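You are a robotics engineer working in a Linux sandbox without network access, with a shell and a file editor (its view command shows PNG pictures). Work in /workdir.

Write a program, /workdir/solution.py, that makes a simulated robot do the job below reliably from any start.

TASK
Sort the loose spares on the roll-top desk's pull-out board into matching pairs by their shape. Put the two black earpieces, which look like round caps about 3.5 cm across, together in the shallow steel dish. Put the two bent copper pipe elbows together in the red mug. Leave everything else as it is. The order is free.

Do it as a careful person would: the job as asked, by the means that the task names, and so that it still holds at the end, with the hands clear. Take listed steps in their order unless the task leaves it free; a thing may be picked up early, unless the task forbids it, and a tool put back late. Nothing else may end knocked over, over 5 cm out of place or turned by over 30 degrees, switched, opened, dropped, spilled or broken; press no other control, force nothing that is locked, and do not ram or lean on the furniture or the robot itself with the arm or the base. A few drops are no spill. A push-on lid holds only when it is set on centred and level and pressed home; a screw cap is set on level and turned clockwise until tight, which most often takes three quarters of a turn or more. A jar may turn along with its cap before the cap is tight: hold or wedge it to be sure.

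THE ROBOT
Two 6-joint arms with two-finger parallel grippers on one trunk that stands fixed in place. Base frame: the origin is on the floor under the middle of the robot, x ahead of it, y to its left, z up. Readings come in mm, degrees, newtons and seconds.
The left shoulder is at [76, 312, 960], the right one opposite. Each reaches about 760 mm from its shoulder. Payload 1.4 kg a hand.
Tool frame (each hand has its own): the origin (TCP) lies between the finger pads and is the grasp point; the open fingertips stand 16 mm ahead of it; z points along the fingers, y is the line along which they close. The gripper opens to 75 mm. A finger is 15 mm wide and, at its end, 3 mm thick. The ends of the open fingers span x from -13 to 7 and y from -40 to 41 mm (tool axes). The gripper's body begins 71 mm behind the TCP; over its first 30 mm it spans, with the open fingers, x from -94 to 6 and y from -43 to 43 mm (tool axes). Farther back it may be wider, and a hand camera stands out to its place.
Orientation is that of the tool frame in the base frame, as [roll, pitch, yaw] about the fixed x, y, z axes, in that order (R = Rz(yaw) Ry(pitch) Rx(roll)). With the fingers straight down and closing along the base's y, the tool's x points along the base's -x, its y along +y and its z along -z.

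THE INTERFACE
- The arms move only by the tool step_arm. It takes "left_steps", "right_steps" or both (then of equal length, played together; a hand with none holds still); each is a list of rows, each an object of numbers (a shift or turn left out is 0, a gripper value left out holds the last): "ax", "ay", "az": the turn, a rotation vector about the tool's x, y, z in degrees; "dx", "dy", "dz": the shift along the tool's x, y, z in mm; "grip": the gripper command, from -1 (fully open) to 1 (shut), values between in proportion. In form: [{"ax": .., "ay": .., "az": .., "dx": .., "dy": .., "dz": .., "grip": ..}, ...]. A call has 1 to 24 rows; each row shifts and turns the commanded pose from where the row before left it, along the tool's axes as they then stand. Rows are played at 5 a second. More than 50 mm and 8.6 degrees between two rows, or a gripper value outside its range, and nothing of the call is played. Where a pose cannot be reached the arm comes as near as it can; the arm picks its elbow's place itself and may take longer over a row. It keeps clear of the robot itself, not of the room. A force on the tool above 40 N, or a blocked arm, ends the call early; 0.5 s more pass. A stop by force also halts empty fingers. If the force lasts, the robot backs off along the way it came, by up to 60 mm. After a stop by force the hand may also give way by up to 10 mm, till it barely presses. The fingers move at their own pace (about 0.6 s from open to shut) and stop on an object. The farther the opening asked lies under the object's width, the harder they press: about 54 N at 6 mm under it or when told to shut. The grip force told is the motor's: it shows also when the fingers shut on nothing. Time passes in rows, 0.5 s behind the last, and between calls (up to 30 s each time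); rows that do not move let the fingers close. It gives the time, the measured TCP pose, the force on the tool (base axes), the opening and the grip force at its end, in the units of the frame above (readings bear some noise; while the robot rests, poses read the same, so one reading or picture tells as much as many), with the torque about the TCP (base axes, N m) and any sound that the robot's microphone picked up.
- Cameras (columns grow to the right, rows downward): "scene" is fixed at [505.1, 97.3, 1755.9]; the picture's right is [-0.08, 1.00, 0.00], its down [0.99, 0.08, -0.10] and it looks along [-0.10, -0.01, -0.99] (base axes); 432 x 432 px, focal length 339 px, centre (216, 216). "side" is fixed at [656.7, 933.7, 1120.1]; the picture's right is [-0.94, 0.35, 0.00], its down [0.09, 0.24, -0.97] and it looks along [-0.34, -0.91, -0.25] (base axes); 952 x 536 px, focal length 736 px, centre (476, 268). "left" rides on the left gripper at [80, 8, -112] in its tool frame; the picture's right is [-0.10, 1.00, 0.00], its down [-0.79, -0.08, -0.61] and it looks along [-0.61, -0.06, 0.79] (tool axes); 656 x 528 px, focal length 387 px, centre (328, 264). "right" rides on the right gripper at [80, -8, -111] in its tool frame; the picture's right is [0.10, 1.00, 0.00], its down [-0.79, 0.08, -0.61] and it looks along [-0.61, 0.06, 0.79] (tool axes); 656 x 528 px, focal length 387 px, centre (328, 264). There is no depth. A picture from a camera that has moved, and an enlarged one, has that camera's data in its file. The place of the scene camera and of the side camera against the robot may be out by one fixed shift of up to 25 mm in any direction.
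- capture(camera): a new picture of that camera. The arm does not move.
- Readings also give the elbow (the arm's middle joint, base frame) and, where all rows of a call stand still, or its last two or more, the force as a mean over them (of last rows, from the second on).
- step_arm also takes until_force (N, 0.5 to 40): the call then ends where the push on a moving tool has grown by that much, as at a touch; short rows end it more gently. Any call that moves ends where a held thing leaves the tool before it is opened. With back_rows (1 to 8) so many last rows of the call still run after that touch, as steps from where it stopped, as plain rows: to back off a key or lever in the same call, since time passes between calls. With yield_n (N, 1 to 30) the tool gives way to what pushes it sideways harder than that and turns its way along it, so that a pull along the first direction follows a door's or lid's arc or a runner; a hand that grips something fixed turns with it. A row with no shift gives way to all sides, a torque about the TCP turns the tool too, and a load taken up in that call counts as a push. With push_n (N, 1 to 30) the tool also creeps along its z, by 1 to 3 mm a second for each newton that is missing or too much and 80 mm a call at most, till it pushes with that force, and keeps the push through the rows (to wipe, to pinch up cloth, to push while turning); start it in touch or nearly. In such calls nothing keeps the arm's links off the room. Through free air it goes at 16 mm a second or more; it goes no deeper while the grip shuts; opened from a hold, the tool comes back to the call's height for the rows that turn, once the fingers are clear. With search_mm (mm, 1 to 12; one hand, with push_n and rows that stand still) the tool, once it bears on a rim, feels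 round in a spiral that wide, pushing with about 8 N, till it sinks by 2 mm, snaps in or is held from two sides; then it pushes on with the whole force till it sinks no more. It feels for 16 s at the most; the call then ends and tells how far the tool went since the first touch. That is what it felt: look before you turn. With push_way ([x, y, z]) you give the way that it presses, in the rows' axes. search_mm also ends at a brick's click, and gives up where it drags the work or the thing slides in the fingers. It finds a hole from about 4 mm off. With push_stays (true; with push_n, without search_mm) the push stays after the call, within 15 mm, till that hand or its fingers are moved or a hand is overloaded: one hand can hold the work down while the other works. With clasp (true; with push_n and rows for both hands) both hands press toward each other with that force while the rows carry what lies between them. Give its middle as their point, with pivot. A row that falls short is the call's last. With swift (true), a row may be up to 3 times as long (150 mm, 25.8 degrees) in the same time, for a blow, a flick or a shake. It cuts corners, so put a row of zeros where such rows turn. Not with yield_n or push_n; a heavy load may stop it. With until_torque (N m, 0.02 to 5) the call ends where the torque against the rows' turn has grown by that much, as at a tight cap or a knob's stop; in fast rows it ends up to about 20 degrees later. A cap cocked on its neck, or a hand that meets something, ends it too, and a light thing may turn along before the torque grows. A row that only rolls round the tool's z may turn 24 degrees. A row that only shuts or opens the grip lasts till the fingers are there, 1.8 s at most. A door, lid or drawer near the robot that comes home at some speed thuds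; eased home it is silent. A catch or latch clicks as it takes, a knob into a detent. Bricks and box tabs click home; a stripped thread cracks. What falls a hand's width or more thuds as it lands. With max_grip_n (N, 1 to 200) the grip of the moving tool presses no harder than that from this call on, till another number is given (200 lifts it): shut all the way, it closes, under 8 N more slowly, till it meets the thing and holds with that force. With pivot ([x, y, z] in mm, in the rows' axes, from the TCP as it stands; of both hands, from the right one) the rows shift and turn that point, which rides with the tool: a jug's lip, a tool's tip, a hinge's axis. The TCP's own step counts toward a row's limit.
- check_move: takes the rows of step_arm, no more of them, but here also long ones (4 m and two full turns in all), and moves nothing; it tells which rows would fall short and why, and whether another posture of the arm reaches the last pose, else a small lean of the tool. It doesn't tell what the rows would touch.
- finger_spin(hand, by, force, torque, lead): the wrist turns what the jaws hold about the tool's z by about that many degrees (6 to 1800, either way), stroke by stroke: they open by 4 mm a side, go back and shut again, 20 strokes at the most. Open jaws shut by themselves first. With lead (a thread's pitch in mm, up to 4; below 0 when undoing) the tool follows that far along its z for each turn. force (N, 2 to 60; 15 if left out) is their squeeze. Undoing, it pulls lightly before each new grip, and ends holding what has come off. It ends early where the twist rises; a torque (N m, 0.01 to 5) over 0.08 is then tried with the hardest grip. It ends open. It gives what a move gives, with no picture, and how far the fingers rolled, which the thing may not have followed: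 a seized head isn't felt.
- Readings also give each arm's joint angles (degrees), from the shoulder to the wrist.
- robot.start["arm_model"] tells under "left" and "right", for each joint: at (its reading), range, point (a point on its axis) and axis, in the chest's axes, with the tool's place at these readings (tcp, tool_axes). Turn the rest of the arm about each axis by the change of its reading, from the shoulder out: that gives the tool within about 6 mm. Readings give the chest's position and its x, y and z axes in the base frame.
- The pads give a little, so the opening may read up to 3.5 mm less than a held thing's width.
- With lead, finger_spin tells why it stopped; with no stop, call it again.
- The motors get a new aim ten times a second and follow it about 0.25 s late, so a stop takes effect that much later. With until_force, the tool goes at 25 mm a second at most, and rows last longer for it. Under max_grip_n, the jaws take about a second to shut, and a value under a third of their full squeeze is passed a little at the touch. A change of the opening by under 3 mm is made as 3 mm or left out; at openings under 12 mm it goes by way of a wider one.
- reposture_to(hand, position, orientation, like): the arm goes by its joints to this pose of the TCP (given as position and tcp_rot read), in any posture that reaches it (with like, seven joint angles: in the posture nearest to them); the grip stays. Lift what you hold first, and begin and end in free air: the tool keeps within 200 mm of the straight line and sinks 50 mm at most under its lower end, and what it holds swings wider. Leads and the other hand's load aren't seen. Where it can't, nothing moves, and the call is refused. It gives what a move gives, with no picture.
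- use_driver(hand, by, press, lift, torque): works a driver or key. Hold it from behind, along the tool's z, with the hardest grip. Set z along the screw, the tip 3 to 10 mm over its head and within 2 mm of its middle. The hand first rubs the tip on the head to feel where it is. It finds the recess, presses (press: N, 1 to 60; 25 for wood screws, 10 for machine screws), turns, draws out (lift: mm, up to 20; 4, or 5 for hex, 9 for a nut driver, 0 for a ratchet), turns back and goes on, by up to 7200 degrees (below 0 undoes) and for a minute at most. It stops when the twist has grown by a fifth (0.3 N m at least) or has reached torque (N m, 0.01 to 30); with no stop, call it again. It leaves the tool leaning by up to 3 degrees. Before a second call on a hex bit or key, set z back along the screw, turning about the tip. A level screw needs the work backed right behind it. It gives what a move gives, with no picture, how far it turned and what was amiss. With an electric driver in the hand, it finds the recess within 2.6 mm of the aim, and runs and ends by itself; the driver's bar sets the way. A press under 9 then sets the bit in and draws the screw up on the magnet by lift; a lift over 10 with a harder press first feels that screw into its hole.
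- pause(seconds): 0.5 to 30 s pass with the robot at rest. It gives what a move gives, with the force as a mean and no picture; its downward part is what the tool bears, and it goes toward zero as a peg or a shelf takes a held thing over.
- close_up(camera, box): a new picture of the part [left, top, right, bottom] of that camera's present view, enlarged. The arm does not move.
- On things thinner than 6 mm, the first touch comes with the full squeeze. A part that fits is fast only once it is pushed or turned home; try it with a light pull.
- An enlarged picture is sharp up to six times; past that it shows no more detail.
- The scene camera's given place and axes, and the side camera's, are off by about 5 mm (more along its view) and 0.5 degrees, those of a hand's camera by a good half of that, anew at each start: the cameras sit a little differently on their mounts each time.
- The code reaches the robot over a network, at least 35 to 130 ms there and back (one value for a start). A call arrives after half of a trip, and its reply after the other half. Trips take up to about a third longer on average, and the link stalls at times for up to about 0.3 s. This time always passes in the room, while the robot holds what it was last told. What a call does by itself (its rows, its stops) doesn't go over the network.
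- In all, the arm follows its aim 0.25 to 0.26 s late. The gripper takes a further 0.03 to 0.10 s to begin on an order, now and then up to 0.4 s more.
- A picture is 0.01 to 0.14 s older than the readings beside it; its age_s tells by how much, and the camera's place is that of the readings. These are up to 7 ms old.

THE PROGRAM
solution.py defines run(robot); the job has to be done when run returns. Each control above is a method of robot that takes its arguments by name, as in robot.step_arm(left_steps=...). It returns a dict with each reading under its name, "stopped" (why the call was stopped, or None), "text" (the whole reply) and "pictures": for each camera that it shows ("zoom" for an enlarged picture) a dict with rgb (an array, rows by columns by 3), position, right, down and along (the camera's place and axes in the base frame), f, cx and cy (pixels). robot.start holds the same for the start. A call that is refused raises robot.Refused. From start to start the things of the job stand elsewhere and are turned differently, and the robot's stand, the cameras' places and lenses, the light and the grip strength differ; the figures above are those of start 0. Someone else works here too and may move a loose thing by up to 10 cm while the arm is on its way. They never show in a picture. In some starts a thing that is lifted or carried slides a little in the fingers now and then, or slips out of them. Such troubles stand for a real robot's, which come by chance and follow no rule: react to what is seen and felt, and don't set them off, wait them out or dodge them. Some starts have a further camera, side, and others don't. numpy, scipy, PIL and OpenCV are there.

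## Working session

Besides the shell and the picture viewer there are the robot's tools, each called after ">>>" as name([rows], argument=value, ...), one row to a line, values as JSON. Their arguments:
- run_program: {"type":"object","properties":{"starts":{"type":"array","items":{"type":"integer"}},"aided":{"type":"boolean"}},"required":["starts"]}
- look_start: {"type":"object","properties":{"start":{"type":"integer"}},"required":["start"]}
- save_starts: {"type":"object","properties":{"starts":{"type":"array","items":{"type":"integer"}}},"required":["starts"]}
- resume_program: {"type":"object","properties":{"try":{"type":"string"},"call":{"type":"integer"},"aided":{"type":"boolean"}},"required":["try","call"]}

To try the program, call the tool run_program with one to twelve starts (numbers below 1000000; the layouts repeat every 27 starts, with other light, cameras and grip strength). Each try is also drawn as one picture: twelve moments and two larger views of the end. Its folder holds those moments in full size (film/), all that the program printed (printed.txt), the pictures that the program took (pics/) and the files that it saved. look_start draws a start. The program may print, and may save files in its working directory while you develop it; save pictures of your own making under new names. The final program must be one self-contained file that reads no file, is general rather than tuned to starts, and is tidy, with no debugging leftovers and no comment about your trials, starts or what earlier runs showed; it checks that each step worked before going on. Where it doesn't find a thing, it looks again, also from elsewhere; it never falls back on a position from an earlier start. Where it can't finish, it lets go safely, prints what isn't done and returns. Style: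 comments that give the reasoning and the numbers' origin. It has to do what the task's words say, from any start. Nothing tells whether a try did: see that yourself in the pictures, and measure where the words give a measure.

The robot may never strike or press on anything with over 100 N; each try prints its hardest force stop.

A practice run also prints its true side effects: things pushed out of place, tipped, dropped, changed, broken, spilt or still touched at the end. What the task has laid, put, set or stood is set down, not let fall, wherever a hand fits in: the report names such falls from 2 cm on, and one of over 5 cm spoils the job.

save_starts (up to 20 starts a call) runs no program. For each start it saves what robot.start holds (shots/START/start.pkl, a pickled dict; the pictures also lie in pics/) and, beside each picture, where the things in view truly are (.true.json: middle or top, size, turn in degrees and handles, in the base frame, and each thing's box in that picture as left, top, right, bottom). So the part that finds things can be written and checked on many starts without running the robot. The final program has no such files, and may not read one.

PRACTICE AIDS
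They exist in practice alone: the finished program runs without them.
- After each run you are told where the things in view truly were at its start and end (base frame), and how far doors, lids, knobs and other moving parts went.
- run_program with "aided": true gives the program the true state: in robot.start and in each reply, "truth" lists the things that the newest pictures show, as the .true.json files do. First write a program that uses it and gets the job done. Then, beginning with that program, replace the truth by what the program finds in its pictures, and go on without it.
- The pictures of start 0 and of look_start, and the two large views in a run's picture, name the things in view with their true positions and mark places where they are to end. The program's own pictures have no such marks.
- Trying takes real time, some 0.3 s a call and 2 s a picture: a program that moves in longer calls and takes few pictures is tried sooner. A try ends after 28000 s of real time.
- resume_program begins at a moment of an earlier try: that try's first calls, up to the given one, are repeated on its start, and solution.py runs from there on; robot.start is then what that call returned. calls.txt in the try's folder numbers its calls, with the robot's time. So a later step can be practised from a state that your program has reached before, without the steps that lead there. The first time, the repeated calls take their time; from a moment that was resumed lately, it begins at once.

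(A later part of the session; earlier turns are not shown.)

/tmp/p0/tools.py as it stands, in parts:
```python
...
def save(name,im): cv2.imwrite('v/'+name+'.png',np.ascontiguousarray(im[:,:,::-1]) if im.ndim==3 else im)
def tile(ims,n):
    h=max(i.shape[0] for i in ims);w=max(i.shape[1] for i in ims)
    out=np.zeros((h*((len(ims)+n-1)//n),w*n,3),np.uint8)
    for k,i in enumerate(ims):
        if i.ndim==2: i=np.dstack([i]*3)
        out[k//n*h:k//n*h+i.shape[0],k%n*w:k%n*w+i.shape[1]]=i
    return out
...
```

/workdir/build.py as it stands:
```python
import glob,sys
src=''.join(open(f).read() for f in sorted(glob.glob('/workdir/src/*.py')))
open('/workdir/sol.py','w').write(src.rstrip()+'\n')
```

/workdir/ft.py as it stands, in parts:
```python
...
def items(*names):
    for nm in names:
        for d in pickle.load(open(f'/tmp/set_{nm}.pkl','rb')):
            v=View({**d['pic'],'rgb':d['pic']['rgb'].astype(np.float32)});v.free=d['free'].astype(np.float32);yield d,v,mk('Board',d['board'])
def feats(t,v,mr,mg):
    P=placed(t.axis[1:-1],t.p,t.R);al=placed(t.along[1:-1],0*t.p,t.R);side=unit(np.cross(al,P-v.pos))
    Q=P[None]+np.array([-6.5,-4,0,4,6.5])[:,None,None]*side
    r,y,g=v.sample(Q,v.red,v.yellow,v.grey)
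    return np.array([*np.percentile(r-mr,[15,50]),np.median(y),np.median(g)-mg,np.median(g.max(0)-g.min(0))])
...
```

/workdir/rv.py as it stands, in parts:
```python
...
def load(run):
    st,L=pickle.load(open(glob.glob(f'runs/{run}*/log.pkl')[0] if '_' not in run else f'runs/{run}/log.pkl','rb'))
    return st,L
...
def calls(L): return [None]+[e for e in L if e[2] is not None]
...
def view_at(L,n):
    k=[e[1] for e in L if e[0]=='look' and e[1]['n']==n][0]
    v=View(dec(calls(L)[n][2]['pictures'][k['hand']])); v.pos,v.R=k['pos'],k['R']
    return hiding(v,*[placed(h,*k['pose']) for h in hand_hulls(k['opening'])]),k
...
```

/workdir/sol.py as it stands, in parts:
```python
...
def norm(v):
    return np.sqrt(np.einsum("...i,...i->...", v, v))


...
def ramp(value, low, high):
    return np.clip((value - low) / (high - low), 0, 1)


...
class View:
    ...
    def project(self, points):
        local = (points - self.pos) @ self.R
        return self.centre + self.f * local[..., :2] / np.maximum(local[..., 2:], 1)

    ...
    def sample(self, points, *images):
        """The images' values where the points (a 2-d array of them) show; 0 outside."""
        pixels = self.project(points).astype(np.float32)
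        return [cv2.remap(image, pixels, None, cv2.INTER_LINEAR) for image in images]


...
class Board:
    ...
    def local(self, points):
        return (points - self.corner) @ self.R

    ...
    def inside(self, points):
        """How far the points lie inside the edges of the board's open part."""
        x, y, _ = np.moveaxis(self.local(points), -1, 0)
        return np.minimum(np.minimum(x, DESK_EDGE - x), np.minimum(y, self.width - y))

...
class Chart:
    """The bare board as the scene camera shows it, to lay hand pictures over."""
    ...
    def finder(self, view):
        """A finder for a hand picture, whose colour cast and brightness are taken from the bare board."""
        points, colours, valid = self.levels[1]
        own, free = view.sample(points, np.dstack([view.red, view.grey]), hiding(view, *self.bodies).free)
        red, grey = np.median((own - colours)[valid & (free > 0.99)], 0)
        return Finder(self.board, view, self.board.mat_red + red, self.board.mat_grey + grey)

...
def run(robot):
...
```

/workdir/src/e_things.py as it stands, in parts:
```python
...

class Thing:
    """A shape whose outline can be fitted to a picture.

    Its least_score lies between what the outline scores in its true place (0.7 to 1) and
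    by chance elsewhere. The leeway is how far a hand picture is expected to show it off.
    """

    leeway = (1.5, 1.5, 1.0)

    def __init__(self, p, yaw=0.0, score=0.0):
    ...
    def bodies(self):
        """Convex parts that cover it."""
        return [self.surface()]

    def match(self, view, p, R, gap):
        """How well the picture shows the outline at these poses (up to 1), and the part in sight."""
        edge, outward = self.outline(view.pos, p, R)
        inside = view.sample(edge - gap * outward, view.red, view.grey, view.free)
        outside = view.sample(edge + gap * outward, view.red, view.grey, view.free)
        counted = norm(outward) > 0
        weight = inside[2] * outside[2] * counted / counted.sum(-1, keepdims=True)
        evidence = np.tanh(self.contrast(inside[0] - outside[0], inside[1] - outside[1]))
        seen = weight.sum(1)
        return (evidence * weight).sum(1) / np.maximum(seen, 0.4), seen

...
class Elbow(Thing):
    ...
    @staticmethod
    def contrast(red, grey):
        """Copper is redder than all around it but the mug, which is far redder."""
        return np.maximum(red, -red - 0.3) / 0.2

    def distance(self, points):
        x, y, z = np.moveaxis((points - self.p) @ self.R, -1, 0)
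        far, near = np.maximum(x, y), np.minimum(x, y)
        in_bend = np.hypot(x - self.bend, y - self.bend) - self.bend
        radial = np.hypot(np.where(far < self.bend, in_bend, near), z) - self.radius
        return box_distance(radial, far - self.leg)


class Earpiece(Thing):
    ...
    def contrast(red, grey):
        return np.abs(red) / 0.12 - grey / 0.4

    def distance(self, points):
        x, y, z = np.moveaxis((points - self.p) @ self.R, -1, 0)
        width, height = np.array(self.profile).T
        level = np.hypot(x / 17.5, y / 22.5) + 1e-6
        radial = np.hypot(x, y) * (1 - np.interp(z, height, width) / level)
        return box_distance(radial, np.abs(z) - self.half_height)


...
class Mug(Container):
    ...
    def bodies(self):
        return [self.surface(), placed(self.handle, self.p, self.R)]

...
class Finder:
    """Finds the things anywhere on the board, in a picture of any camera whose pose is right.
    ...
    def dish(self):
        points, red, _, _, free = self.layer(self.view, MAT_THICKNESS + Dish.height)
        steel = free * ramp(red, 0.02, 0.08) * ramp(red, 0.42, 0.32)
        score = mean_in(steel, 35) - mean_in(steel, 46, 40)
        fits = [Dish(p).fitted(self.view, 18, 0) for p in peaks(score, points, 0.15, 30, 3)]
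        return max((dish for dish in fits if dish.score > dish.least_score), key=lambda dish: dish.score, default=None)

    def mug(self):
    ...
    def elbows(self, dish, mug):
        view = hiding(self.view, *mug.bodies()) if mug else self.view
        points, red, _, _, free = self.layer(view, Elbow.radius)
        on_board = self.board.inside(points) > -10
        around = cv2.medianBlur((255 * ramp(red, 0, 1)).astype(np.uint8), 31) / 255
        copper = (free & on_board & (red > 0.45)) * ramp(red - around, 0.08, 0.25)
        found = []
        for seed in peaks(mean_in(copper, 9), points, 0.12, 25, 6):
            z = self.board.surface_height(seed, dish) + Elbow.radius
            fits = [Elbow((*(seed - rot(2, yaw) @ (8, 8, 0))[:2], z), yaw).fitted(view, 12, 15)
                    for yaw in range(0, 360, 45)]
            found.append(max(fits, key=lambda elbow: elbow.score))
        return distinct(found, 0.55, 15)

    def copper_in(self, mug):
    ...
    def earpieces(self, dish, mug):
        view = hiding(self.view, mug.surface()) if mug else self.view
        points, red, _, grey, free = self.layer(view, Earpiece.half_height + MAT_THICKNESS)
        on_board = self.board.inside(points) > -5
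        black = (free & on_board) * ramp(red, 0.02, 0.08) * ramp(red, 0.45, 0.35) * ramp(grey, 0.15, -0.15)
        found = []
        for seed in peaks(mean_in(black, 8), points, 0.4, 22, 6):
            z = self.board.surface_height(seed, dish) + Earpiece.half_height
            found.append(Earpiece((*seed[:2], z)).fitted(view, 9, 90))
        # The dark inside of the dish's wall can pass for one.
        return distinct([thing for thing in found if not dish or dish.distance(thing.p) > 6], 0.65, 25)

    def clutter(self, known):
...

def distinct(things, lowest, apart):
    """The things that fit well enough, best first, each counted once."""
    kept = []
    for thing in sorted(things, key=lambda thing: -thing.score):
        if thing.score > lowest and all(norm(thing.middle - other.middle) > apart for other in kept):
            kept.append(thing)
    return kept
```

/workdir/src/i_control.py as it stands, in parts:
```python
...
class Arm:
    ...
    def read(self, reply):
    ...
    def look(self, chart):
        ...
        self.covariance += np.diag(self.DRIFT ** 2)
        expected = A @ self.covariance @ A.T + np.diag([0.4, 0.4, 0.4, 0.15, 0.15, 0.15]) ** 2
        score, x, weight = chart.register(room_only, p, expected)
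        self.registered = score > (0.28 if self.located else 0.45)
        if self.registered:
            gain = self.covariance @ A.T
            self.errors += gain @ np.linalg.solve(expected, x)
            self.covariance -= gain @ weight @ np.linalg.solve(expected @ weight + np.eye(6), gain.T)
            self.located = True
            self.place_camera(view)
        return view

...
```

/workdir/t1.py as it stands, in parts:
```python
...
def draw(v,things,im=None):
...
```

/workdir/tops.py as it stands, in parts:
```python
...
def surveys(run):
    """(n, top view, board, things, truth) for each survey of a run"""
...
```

```bash
cd /workdir && python3 - <<'E'
s=open('src/e_things.py').read()
s=s.replace('''        inside = view.sample(edge - gap * outward, view.red, view.grey, view.free)
        outside = view.sample(edge + gap * outward, view.red, view.grey, view.free)
        counted = norm(outward) > 0
        weight = inside[2] * outside[2] * counted / counted.sum(-1, keepdims=True)
        evidence = np.tanh(self.contrast(inside[0] - outside[0], inside[1] - outside[1]))
''','''        inside = view.sample(edge - gap * outward, view.red, view.grey, view.free)
        outside = view.sample(edge + gap * outward, view.red, view.grey, view.free)
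        counted = norm(outward) > 0
        weight = inside[2] * outside[2] * counted / np.maximum(counted.sum(-1, keepdims=True), 1)
        evidence = np.tanh(self.contrast(inside[0] - outside[0], inside[1] - outside[1], outside[0] > GLAZE_RED))
''')
s=s.replace("def contrast(red, grey):","def contrast(red, grey, on_glaze):")
s=s.replace('''        """Copper is redder than all around it but the mug, which is far redder."""
        return np.maximum(red, -red - 0.3) / 0.2
''','''        """Copper is redder than all around it but the mug's glaze."""
        return np.where(on_glaze, -red, red) / 0.2
''')
s=s.replace('''class Thing:
''','''GLAZE_RED = 1.0  # nothing but the mug is this red


class Thing:
''',1)
open('src/e_things.py','w').write(s)
s=open('src/i_control.py').read()
s=s.replace("def contrast(red, grey):","def contrast(red, grey, on_glaze):")
s=s.replace('''            self.located = True
''','''            self.covariance = (self.covariance + self.covariance.T) / 2  # against rounding errors
            self.located = True
''')
open('src/i_control.py','w').write(s)
E
python3 build.py; cat > ft2.py <<'E'
from ft import *
from tops import crop
from t1 import draw
od=sol.distinct;sol.distinct=lambda t,l,a:od(t,0.3,a)
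R=[];E=[];ims=[];off={}
for d,v,b in items('011','012'):
    F=Finder(b,v,b.mat_red,b.mat_grey);di=F.dish();g=F.mug();tr=d['truth']
    o=off.setdefault(d['run'],di.p-[x for x in tr if 'dish' in x['name']][0]['centre'])
    for t in F.elbows(di,g):
        c=t.p+t.R@[10.5,10.5,0]-o;ok=any(norm((c-x['centre'])[:2])<10 for x in tr if x['name']=='copper elbow')
        R.append((ok,t.score,*feats(t,v,b.mat_red,b.mat_grey),*b.local(t.p)[:2],int(d['run'][9:])))
    for t in F.earpieces(di,g):
        ok=any(norm((t.p-o-x['centre'])[:2])<10 for x in tr if x['name']=='earpiece');E.append((ok,t.score,*b.local(t.p)[:2],int(d['run'][9:])))
        if not ok and t.score>0.62 and len(ims)<6: ims.append(draw(v,[t]));u=v.project(t.p).astype(int);ims[-1]=np.pad(ims[-1],((130,130),(130,130),(0,0)))[u[1]:u[1]+260,u[0]:u[0]+260]
R=np.array(R);E=np.array(E)
print('true',len(R[R[:,0]>0]));print(np.percentile(R[R[:,0]>0][:,1:7],[0,10,50,100],axis=0))
Fa=R[R[:,0]==0];Fa=Fa[np.argsort(-Fa[:,1])];print('false',len(Fa));print(Fa[:6,1:])
print('ear true min',np.sort(E[E[:,0]>0][:,1])[:8]);Fa=E[E[:,0]==0];print(Fa[np.argsort(-Fa[:,1])][:4,1:])
save('a',tile(ims,6))
E
python3 ft2.py
```

```text
true 49
[[ 0.4  0.3  0.5  0.6 -0.4  0.6]
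 [ 0.7  0.4  0.6  0.6 -0.2  1.1]
 [ 0.8  0.5  0.7  0.7 -0.1  1.2]
 [ 0.9  0.6  0.8  0.8  0.2  1.5]]
false 212
[[  0.6   0.    0.1   0.1  -1.9   0.1 282.  440.8   4. ]
 [  0.6   0.    0.1   0.1  -1.9   0.1 282.  440.8   4. ]
 [  0.6   0.    0.    0.   -2.5   0.  284.8 444.5   4. ]
 [  0.6   0.    0.    0.   -2.5   0.  284.8 445.    4. ]
 [  0.6   0.    0.    0.   -2.5   0.  284.8 445.    4. ]
 [  0.6   0.    0.    0.   -2.5   0.  285.  444.    4. ]]
ear true min [0.6 0.6 0.6 0.8 0.8 0.8 0.8 0.9]
[[  0.7 260.8 306.5   5. ]
 [  0.6 261.5 307.5   5. ]
 [  0.6 260.  308.5   5. ]
 [  0.6 261.6 307.1   9. ]]
```

View /workdir/v/a.png

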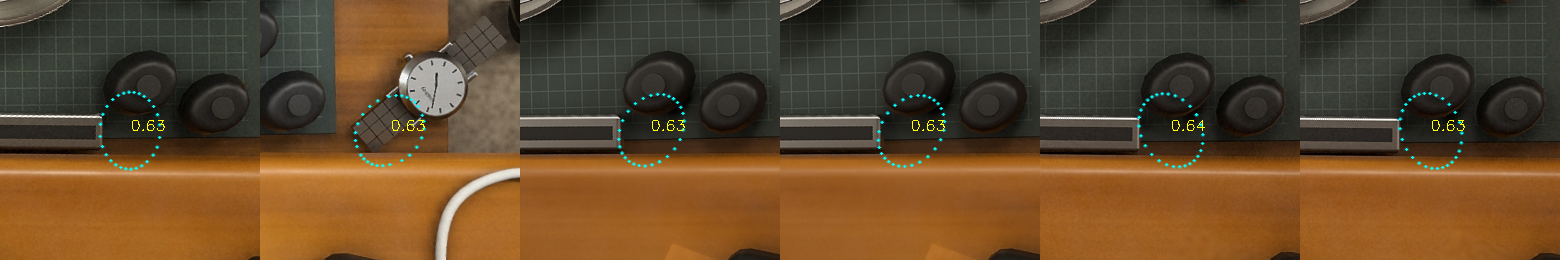

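```bash
cd /workdir && python3 - <<'E'
s=open('src/e_things.py').read()
s=s.replace('''            found.append(max(fits, key=lambda elbow: elbow.score))
        return distinct(found, 0.55, 15)
''','''            found.append(max(fits, key=lambda elbow: elbow.score))
        return best_filled(found, points, ramp(red, 0.3, 0.5), free)
''')
s=s.replace('''        return distinct([thing for thing in found if not dish or dish.distance(thing.p) > 6], 0.65, 25)
''','''        return best_filled([thing for thing in found if not dish or dish.distance(thing.p) > 6], points, black, free)
''')
s=s[:s.index('def distinct(')]+'''def best_filled(things, points, colour, free):
    """The things whose outline fits and is filled with the right colour, best first."""
    for thing in things:
        inner = free & (thing.distance(points) < -2)
        thing.fill = colour[inner].sum() / max(inner.sum(), 60)
    return sorted(things, key=lambda thing: -thing.score)


'''
open('src/e_things.py','w').write(s)
E
python3 build.py; cat > ft3.py <<'E'
from ft import *
from tops import crop
from t1 import draw
from multiprocessing import Pool
def label(t,tr,o):
    c=(t.p+t.R@[10.5,10.5,0] if isinstance(t,Elbow) else t.p)-o
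    return min([norm((c-x['centre'])[:2]) for x in tr if x['name']==t.name]+[99])
def snap(v,t):
    im=draw(v,[t]);u=np.clip(v.project(t.middle).astype(int),0,v.size-1);return np.pad(im,((90,90),(90,90),(0,0)))[u[1]:u[1]+180,u[0]:u[0]+180].copy()
def top(nm):
  R=[];off={}
  for d,v,b in items(nm):
    F=Finder(b,v,b.mat_red,b.mat_grey);di=F.dish();g=F.mug();tr=d['truth']
    o=off.setdefault(d['run'],di.p-[x for x in tr if 'dish' in x['name']][0]['centre'])
    for t in F.elbows(di,g)+F.earpieces(di,g):
        if t.score>0.3: R.append((t.name,label(t,tr,o),t.score,t.fill,d['run'][9:]+':%d'%d['n'],snap(v,t)))
  return R
def hand(run):
    from tops import surveys
    st,L=load(run);C=calls(L);R=[];S={n:(tp,b,T) for n,tp,b,T,tr in surveys(run)};ch={}
    tp,b,T=S[min(S)];di=[t for t in T if isinstance(t,Dish)][0];o=di.p-[x for x in st['truth'] if 'dish' in x['name']][0]['centre']
    for e in L:
        if e[0]=='look' and not e[1]['load'] and e[1]['pose'][0][2]>b.z+130 and e[1]['n']<260:
            n=e[1]['n'];v,k=view_at(L,n);m=max(x for x in S if x<=n);tp,b,T=S[m]
            if m not in ch: ch={m:Chart(b,tp,[x for t in T for x in t.bodies()])}
            F=ch[m].finder(v);di=F.dish();g=F.mug();tr=C[n][2]['truth']+C[m-6][2]['truth']
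            for t in (di,g):
                if t: R.append((t.name,min(norm((t.p-o-x['centre'])[:2])-(19 if t is g else 0) for x in tr if x['name'][-3:]==t.name[-3:]),t.score,1,run[9:]+':%d'%n,snap(v,t)))
            di=([t for t in T if isinstance(t,Dish)]+[di])[0];g=([t for t in T if isinstance(t,Mug)]+[g])[0]
            for t in F.elbows(di,g)+F.earpieces(di,g):
                if t.score>0.3: R.append((t.name,label(t,tr,o),t.score,t.fill,run[9:]+':%d'%n,snap(v,t)))
    return R
if __name__=='__main__':
    with Pool(2) as P: R=sum(P.map(top,['011','012']) if sys.argv[1]=='top' else P.map(hand,[r[5:] for r in sorted(glob.glob('runs/012_*'))],1),[])
    pickle.dump(R,open('/tmp/c_%s.pkl'%sys.argv[1],'wb'))
E
cat > ft4.py <<'E'
import pickle,sys,numpy as np,cv2
from tools import save,tile
import matplotlib
E
python3 ft3.py top; timeout 450 python3 ft3.py hand; cat > ft4.py <<'E'
from tools import *
ims=[]
for w in('top','hand'):
  R=pickle.load(open('/tmp/c_%s.pkl'%w,'rb'))
  for nm in('copper elbow','earpiece','red mug','steel dish'):
    T=[r for r in R if r[0]==nm and r[1]<6];F=[r for r in R if r[0]==nm and r[1]>(22 if 'el ' not in nm and 'mug' not in nm else 8)]
    if not T: continue
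    k=lambda r:r[2]*min(r[3]/0.7,1)
    T.sort(key=k);F.sort(key=k,reverse=True)
    print(w,nm,'true',len(T),'pct',np.percentile([k(r) for r in T],[0,5,25,50]).round(2).tolist(),' '.join('%.2f/%.2f'%r[2:4] for r in T[:5]),'| false',len(F),' '.join('%.2f/%.2f'%r[2:4] for r in F[:5]))
    if nm in('copper elbow','earpiece'): ims+=[r[5] for r in T[:5]+F[:5]]
save('a',tile(ims,10))
E
python3 ft4.py
```

```text
top copper elbow true 62 pct [0.45, 0.72, 0.8, 0.83] 0.48/0.65 0.69/0.85 0.72/0.89 0.72/0.89 0.72/0.89 | false 205 0.61/0.86 0.60/0.85 0.58/0.93 0.58/0.94 0.57/0.94
top earpiece true 192 pct [0.0, 0.0, 0.0, 0.93] 0.89/0.00 0.89/0.00 0.89/0.00 0.89/0.00 0.83/0.00 | false 123 0.62/0.64 0.61/0.64 0.57/0.65 0.51/0.85 0.65/0.54
hand copper elbow true 75 pct [0.45, 0.58, 0.69, 0.76] 0.45/1.00 0.54/1.00 0.55/0.93 0.56/0.74 0.59/0.91 | false 721 0.81/1.00 0.81/1.00 0.80/1.00 0.80/1.00 0.78/0.99
hand earpiece true 284 pct [0.0, 0.0, 0.0, 0.0] 0.94/0.00 0.94/0.00 0.87/0.00 0.87/0.00 0.91/0.00 | false 326 0.85/0.87 0.78/0.69 0.75/0.76 0.73/0.76 0.73/0.81
hand red mug true 55 pct [0.64, 0.78, 0.86, 0.89] 0.64/1.00 0.76/1.00 0.77/1.00 0.78/1.00 0.80/1.00 | false 1 0.64/1.00
hand steel dish true 101 pct [0.92, 0.93, 0.94, 0.95] 0.92/1.00 0.92/1.00 0.92/1.00 0.92/1.00 0.93/1.00 | false 1 0.64/1.00
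```

View /workdir/v/a.png

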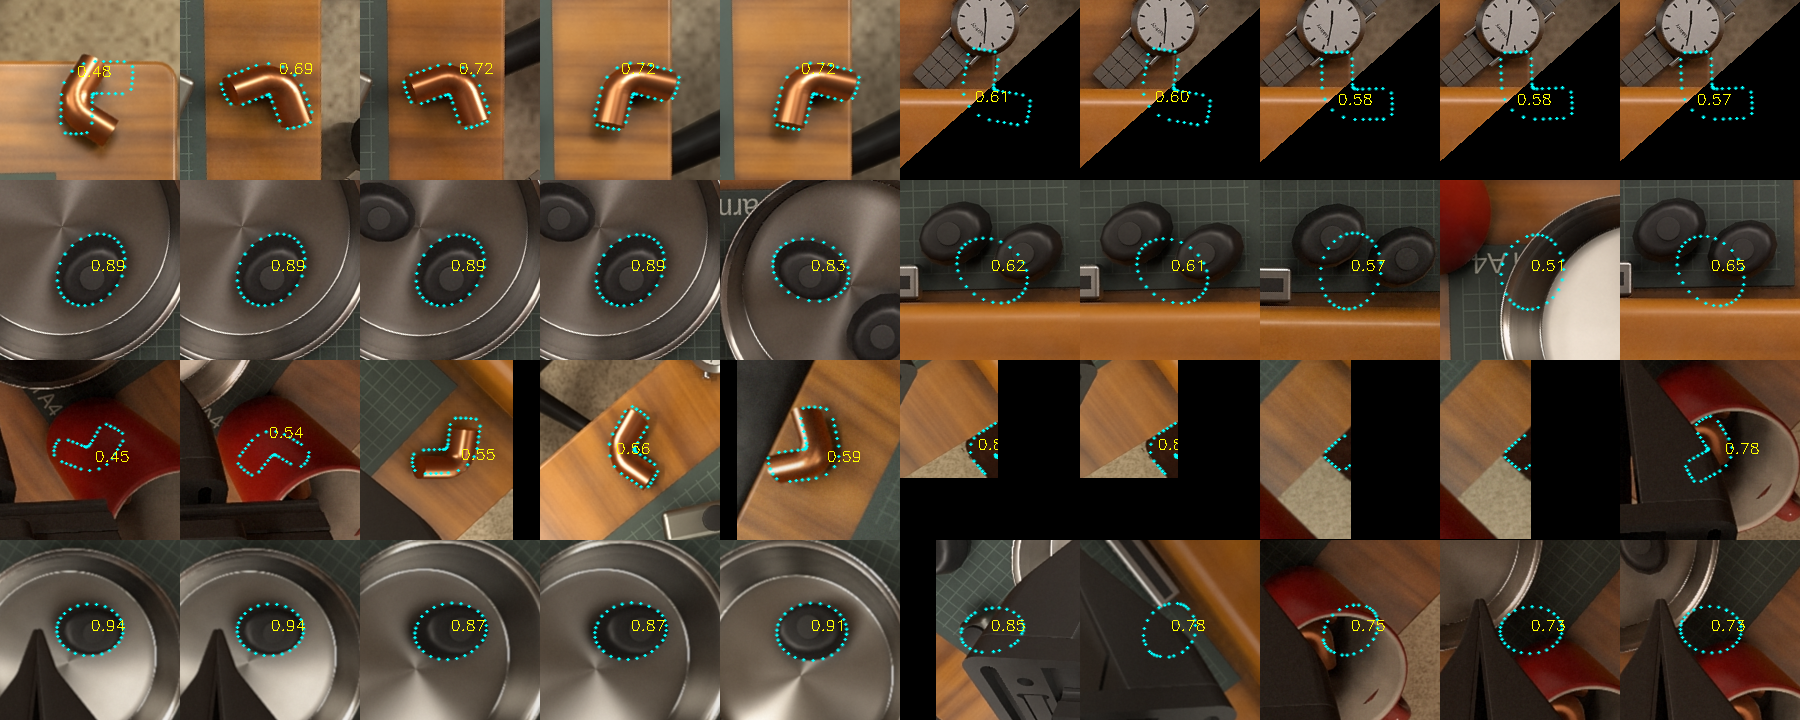

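```bash
cd /workdir && wc -l src/*.py && cat src/a_head.py src/b_arm.py src/c_view.py
```

```text
  116 src/a_head.py
  115 src/b_arm.py
  109 src/c_view.py
   79 src/d_board.py
  391 src/e_things.py
   95 src/g_chart.py
  285 src/h_plan.py
  262 src/i_control.py
  270 src/j_job.py
 1722 total
"""Sorts the spares on the pull-out board: earpieces into the dish, elbows into the mug.

How it works
  * The scene camera's close-ups are joined into one picture from above. It gives the
    places of all things, and serves as a map of the board's grain and the mat's grid.
  * The joint readings miss the hand's true pose by degrees, so each hand picture is laid
    over that map. This tells where the hand really is, and the readings are corrected.
  * With its fingers straight down an arm reaches only the front of the board. Every grasp
    and release is therefore chosen among many leaning poses, by reach and by clearance
    between a point model of the hand and a model of the desk and the things on it.
  * The thing is looked at again just before it is taken, and so is its container before
    it is let go. After each thing the board is surveyed anew, and what is left is done next.

Units are mm, degrees and newtons, in the base frame as the scene camera gives it.
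"""
import copy
from itertools import islice
from types import SimpleNamespace

import cv2
import numpy as np
from scipy.spatial.transform import Rotation


class Interrupted(Exception):
    """A step did not go as planned and has to be begun anew."""


# ---------------------------------------------------------------- small geometry

UP = np.array([0.0, 0.0, 1.0])


def rot(axis, degrees):
    """Rotation matrices about axis 0, 1 or 2, for any array of angles."""
    angle = np.radians(np.asarray(degrees, float))
    i, j = (axis + 1) % 3, (axis + 2) % 3
    R = np.zeros(angle.shape + (3, 3))
    R[..., axis, axis] = 1
    R[..., i, i] = R[..., j, j] = np.cos(angle)
    R[..., j, i] = np.sin(angle)
    R[..., i, j] = -np.sin(angle)
    return R


def turn(vector):
    """Rotation matrices from rotation vectors in degrees."""
    return Rotation.from_rotvec(vector, degrees=True).as_matrix()


def turn_of(R):
    return Rotation.from_matrix(R).as_rotvec(degrees=True)


def norm(v):
    return np.sqrt(np.einsum("...i,...i->...", v, v))


def unit(v):
    return v / (norm(v)[..., None] + 1e-9)


def apply(R, v):
    """R times v, for stacks of either."""
    return np.einsum("...ij,...j->...i", R, v)


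def placed(points, p, R):
    """Points of a body at each of the poses p, R."""
    return points @ np.swapaxes(R, -1, -2) + p[..., None, :]


def combinations(*values):
    """All combinations of the values, one column for each argument."""
    return np.stack(np.meshgrid(*values, indexing="ij"), -1).reshape(-1, len(values)).astype(float)


def ring(rx, ry, z, count=24):
    angle = np.arange(count) * 2 * np.pi / count
    return np.column_stack([rx * np.cos(angle), ry * np.sin(angle), np.full(count, z)])


def climb(score, x, steps, rounds=4):
    """Pattern search: the nearby x of highest score, with the steps halved each round."""
    x, steps = np.array(x, float), np.array(steps, float)
    moves = combinations(*[(0, -1, 1)] * len(x))
    for _ in range(rounds):
        for _ in range(12):
            scores = score(x + moves * steps)
            best = int(np.argmax(scores))
            x = x + moves[best] * steps
            if best == 0:
                break
        steps = steps / 2
    return x, float(scores[best])


def search(cost, low, high):
    """The x of least cost in a box: random samples, then ever closer ones around the best."""
    random = np.random.default_rng(0)
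    low, high = np.array(low, float), np.array(high, float)
    x = random.uniform(low, high, (24000, len(low)))
    costs = cost(x)
    for spread in (0.12, 0.08, 0.06, 0.04, 0.025, 0.015):
        best = np.argsort(costs)[:24]
        new = x[random.choice(best, 700)] + spread * (high - low) * random.normal(size=(700, len(low)))
        new = np.clip(new, low, high)
        x, costs = np.concatenate([x[best], new]), np.concatenate([costs[best], cost(new)])
    return x[np.argmin(costs)], float(costs.min())


def short_of(value, wanted, scale):
    """The cost of a value under the wanted one: 1 for a shortfall of scale, and growing by the square."""
    return (np.maximum(wanted - value, 0) / scale) ** 2


# ---------------------------------------------------------------- arm and hand
# Link sizes and joint ranges are those of robot.start["arm_model"], without its idle third
# joint: base, shoulder, elbow, wrist pitch, wrist yaw, roll. The two arms mirror each other.

SIDE = {"left": 1, "right": -1}
JOINT_LOW = np.array([-148, -88, 20, -88, 2, -118.0])   # the elbow is straight at 13.8
JOINT_HIGH = np.array([173, 118, 175, 88, 178, 118.0])
SHOULDER_OUT, UPPER_ARM, FOREARM, WRIST = 20.0, 264.0, np.array([-60.0, 0, 245]), 73.8
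WRIST_TO_TCP = np.array([44.0, 0, 166.5])
FINGERS_DOWN = np.diag([-1.0, 1, -1])
FULL_OPENING = 75.0


def arm_base(hand):
    return np.array([60.0, 300 * SIDE[hand], 960])


def forward(hand, q):
    """The tool's pose at the joint angles q."""
    side = SIDE[hand]
    base = rot(2, -side * q[..., 0])
    upper = base @ rot(1, q[..., 1])
    fore = upper @ rot(1, q[..., 2])
    wrist = fore @ rot(1, q[..., 3])
    R = wrist @ rot(1, -180) @ rot(0, side * (q[..., 4] - 90)) @ rot(2, side * q[..., 5]) @ FINGERS_DOWN
    p = (arm_base(hand) + SHOULDER_OUT * base[..., 0] + UPPER_ARM * upper[..., 2] + fore @ FOREARM
         + WRIST * wrist[..., 2] + R @ WRIST_TO_TCP)
    return p, R


def inverse(hand, p, R):
    """The joint angles of a pose; NaN where the arm is too short."""
    side = SIDE[hand]
    wrist = p - R @ WRIST_TO_TCP - arm_base(hand)
    heading = np.degrees(np.arctan2(wrist[..., 1], wrist[..., 0]))
    M = rot(2, -heading) @ R @ FINGERS_DOWN
    pitch = np.arctan2(M[..., 0, 2], M[..., 2, 2]) + np.pi
    yaw = np.arcsin(np.clip(-M[..., 1, 2], -1, 1))
    roll = np.arctan2(M[..., 1, 0], M[..., 1, 1])
    out = norm(wrist[..., :2]) - SHOULDER_OUT - WRIST * np.sin(pitch)
    up = wrist[..., 2] - WRIST * np.cos(pitch)
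    length = norm(FOREARM)
    cosine = (out ** 2 + up ** 2 - UPPER_ARM ** 2 - length ** 2) / (2 * UPPER_ARM * length)
    bend = np.arccos(np.where(np.abs(cosine) <= 1, cosine, np.nan))
    shoulder = np.arctan2(out, up) - np.arctan2(length * np.sin(bend), UPPER_ARM + length * np.cos(bend))
    elbow = bend + np.arctan2(-FOREARM[0], FOREARM[2])
    angles = np.degrees([shoulder, elbow, pitch - shoulder - elbow, np.pi / 2 + side * yaw, side * roll])
    return np.stack([-side * heading, *angles], -1)


def joint_margin(q):
    """Degrees to the nearest joint limit; far below zero for a pose out of reach."""
    return np.nan_to_num(np.minimum(q - JOINT_LOW, JOINT_HIGH - q).min(-1), nan=-99)


# A finger is a wedge, measured in pictures from the side: its edge toward the camera is
# straight, at x = 7. Rows: z in the tool frame, x of the slanting edge, thickness.
FINGER = np.array([(-70, -95, 22), (-56, -95, 22), (-47, -95, 19), (-41, -75, 17), (-34, -57, 14),
                   (-24, -44, 11.4), (-12, -33, 6.8), (8, -13, 3.3), (16, -4, 1.6)])
FINGER_FRONT, FINGER_TIP = 7.0, 16.0
BODY = combinations((-94, 7), (-43, 43), (-101, -66))


def finger_points(spacing):
    """Points on the skin of the finger on the +y side, with its pad at y = 0."""
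    points = []
    z = FINGER_TIP
    while z > FINGER[0, 0]:
        back, thickness = (np.interp(z, FINGER[:, 0], FINGER[:, i]) for i in (1, 2))
        step = spacing * (1 + (FINGER_TIP - z) / 50)  # finest at the tips, where room is tightest
        xs = np.linspace(back, FINGER_FRONT, int((FINGER_FRONT - back) / (1.5 * step)) + 2)
        points += [(x, thickness, z) for x in xs] + [(x, 0, z) for x in xs[[0, -1]]]
        z -= step
    points = np.array(points)
    points[:, 0] = np.minimum(points[:, 0], 4 + 0.7 * (FINGER_TIP - points[:, 2]))  # the corner is rounded
    return points


def pad_margin(point):
    """How far a point of the tool frame lies inside the outline of the pads."""
    x, _, z = np.moveaxis(point, -1, 0)
    return np.minimum(np.minimum(FINGER_FRONT - x, FINGER_TIP - z), (x - z + 21) / np.sqrt(2))


def body_points(hand, spacing):
    """Points on the gripper's body, its motor, the wrist, and the camera on its rod."""
    box = combinations(*[np.linspace(low, high, int((high - low) / spacing) + 2)
                         for low, high in zip(BODY[0], BODY[-1])])
    shell = box[np.any((box == BODY[0]) | (box == BODY[-1]), 1)]
    motor = [ring(36, 36, z, 8) + (-44, 0, 0) for z in (-120, -160, -200)]
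    camera = np.array([83, 8 * SIDE[hand], -115])
    rod = [np.array([-10, 0, -125]) * (1 - t) + camera * t + (0, y, 7) for t in (0.3, 0.5, 0.7) for y in (-6, 6)]
    return np.concatenate([shell, *motor, rod, camera + combinations(*[(-12, 12)] * 3) @ rot(1, 37.7)])


class HandShape:
    def __init__(self, hand, spacing):
        self.finger, self.body = finger_points(spacing), body_points(hand, 4 * spacing)

    def fingers(self, opening):
        """The points of both fingers, for one opening or for an array of them."""
        one = self.finger + np.multiply.outer(opening, [(0, 0.5, 0)])
        return np.concatenate([one, one * (1, -1, 1)], -2)


def hand_hulls(opening):
    """Convex parts, in the tool frame, that together cover what the hand camera sees of the hand."""
    hulls = [BODY]
    for side in (1, -1):
        for levels in (FINGER[:7], FINGER[6:]):
            hulls.append(np.array([(x, side * (opening / 2 + y), z) for z, back, thickness in levels
                                   for x in (back, FINGER_FRONT) for y in (0, thickness)]))
    return hulls


# ---------------------------------------------------------------- pictures

def blur(image, sigma):
    return cv2.GaussianBlur(np.asarray(image, np.float32), (0, 0), sigma)


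def disc(radius):
    return cv2.getStructuringElement(cv2.MORPH_ELLIPSE, (2 * int(radius) + 1,) * 2)


def grown(mask, radius):
    return cv2.dilate(mask.astype(np.uint8), disc(radius)) > 0


def shrunk(mask, radius):
    return cv2.erode(mask.astype(np.uint8), disc(radius)) > 0


def ramp(value, low, high):
    return np.clip((value - low) / (high - low), 0, 1)


def fill_hull(mask, pixels, value):
    hull = cv2.convexHull(np.clip(pixels.reshape(-1, 2), -8000, 8000).round().astype(np.int32))
    cv2.fillConvexPoly(mask, hull, value)


def plane_grid(centre, half_x, half_y, step):
    """Points of a level plane, rows along x and columns along y."""
    x, y = np.meshgrid(np.arange(-half_x, half_x, step), np.arange(-half_y, half_y, step), indexing="ij")
    return np.dstack([x, y, 0 * x]) + centre


class View:
    """A picture with its camera.

    Colours are judged by "red" = log(R / G), which shading leaves alone. Against grey things
    the mat lies about 0.16 lower, the wood 0.3 higher, copper 0.6 and the mug 0.7 or more.
    "yellow" = log(G / B) tells copper from the mug's glaze, "grey" is the log of the
    brightness, and "free" marks the pixels that show the room and not the hand.
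    """

    def __init__(self, picture):
        self.rgb = picture["rgb"]
        self.pos = np.array(picture["position"], float)
        axes = np.column_stack([picture["right"], picture["down"], picture["along"]])
        self.R = Rotation.from_matrix(axes).as_matrix()
        self.f = picture["f"]
        self.centre = np.array([picture["cx"], picture["cy"]]) - 0.5
        self.size = np.array(self.rgb.shape[1::-1])
        # The 6 counts that are added keep the grain of dark pixels from blowing up in the log.
        smooth = blur(self.rgb, 0.7) + 6
        self.red = np.log(smooth[..., 0] / smooth[..., 1])
        self.yellow = np.log(smooth[..., 1] / smooth[..., 2])
        self.grey = np.log(smooth.mean(2))
        self.free = np.ones(self.red.shape, np.float32)

    def moved(self, pivot, x):
        """A copy whose camera is turned by x[3:] about the pivot and shifted by x[:3]."""
        view = copy.copy(self)
        view.pos, view.R = pivot + x[:3] + turn(x[3:]) @ (self.pos - pivot), turn(x[3:]) @ self.R
        return view

    def project(self, points):
        local = (points - self.pos) @ self.R
        return self.centre + self.f * local[..., :2] / np.maximum(local[..., 2:], 1)

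    def rays(self, pixels):
        xy = (pixels - self.centre) / self.f
        return np.concatenate([xy, np.ones_like(xy[..., :1])], -1) @ self.R.T

    def on_plane(self, pixels, z):
        rays = self.rays(pixels)
        return self.pos + rays * (z - self.pos[2]) / rays[..., 2:]

    def sample(self, points, *images):
        """The images' values where the points (a 2-d array of them) show; 0 outside."""
        pixels = self.project(points).astype(np.float32)
        return [cv2.remap(image, pixels, None, cv2.INTER_LINEAR) for image in images]


def close_up(robot, view, point, half):
    """An enlarged scene picture that shows half mm to each side of the point."""
    middle = view.project(point)
    reach = half * view.f / norm(point - view.pos)
    low = np.clip(middle - reach, 0, view.size - 2 * reach - 1)
    box = [int(v) for v in (*low, *(low + 2 * reach))]
    return View(robot.close_up(camera="scene", box=box)["pictures"]["zoom"])


def joined(views, centre, step=0.6):
    """One picture straight down from the place that the views share, step mm to the pixel."""
    points = plane_grid(centre, 210, 300, step)
    colour = np.zeros(points.shape, np.float32)
    total = np.zeros(points.shape[:2], np.float32)
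    for view in views:
        pixels = view.project(points)
        # Seams are blended over 30 px, and an enlarged picture outweighs the whole one.
        weight = np.clip(np.minimum(pixels, view.size - 1 - pixels).min(-1), 0, 30) * (view.f / 1000) ** 4
        colour += view.sample(points, view.rgb)[0] * weight[..., None]
        total += weight
    pos = views[0].pos
    cy, cx = (pos - points[0, 0])[:2] / step + 0.5
    top = View(dict(rgb=colour / (total[..., None] + 1e-9), position=pos, right=(0, 1, 0), down=(1, 0, 0),
                    along=(0, 0, -1), f=(pos[2] - centre[2]) / step, cx=cx, cy=cy))
    top.free = shrunk(total > 0, 3).astype(np.float32)
    return top
```

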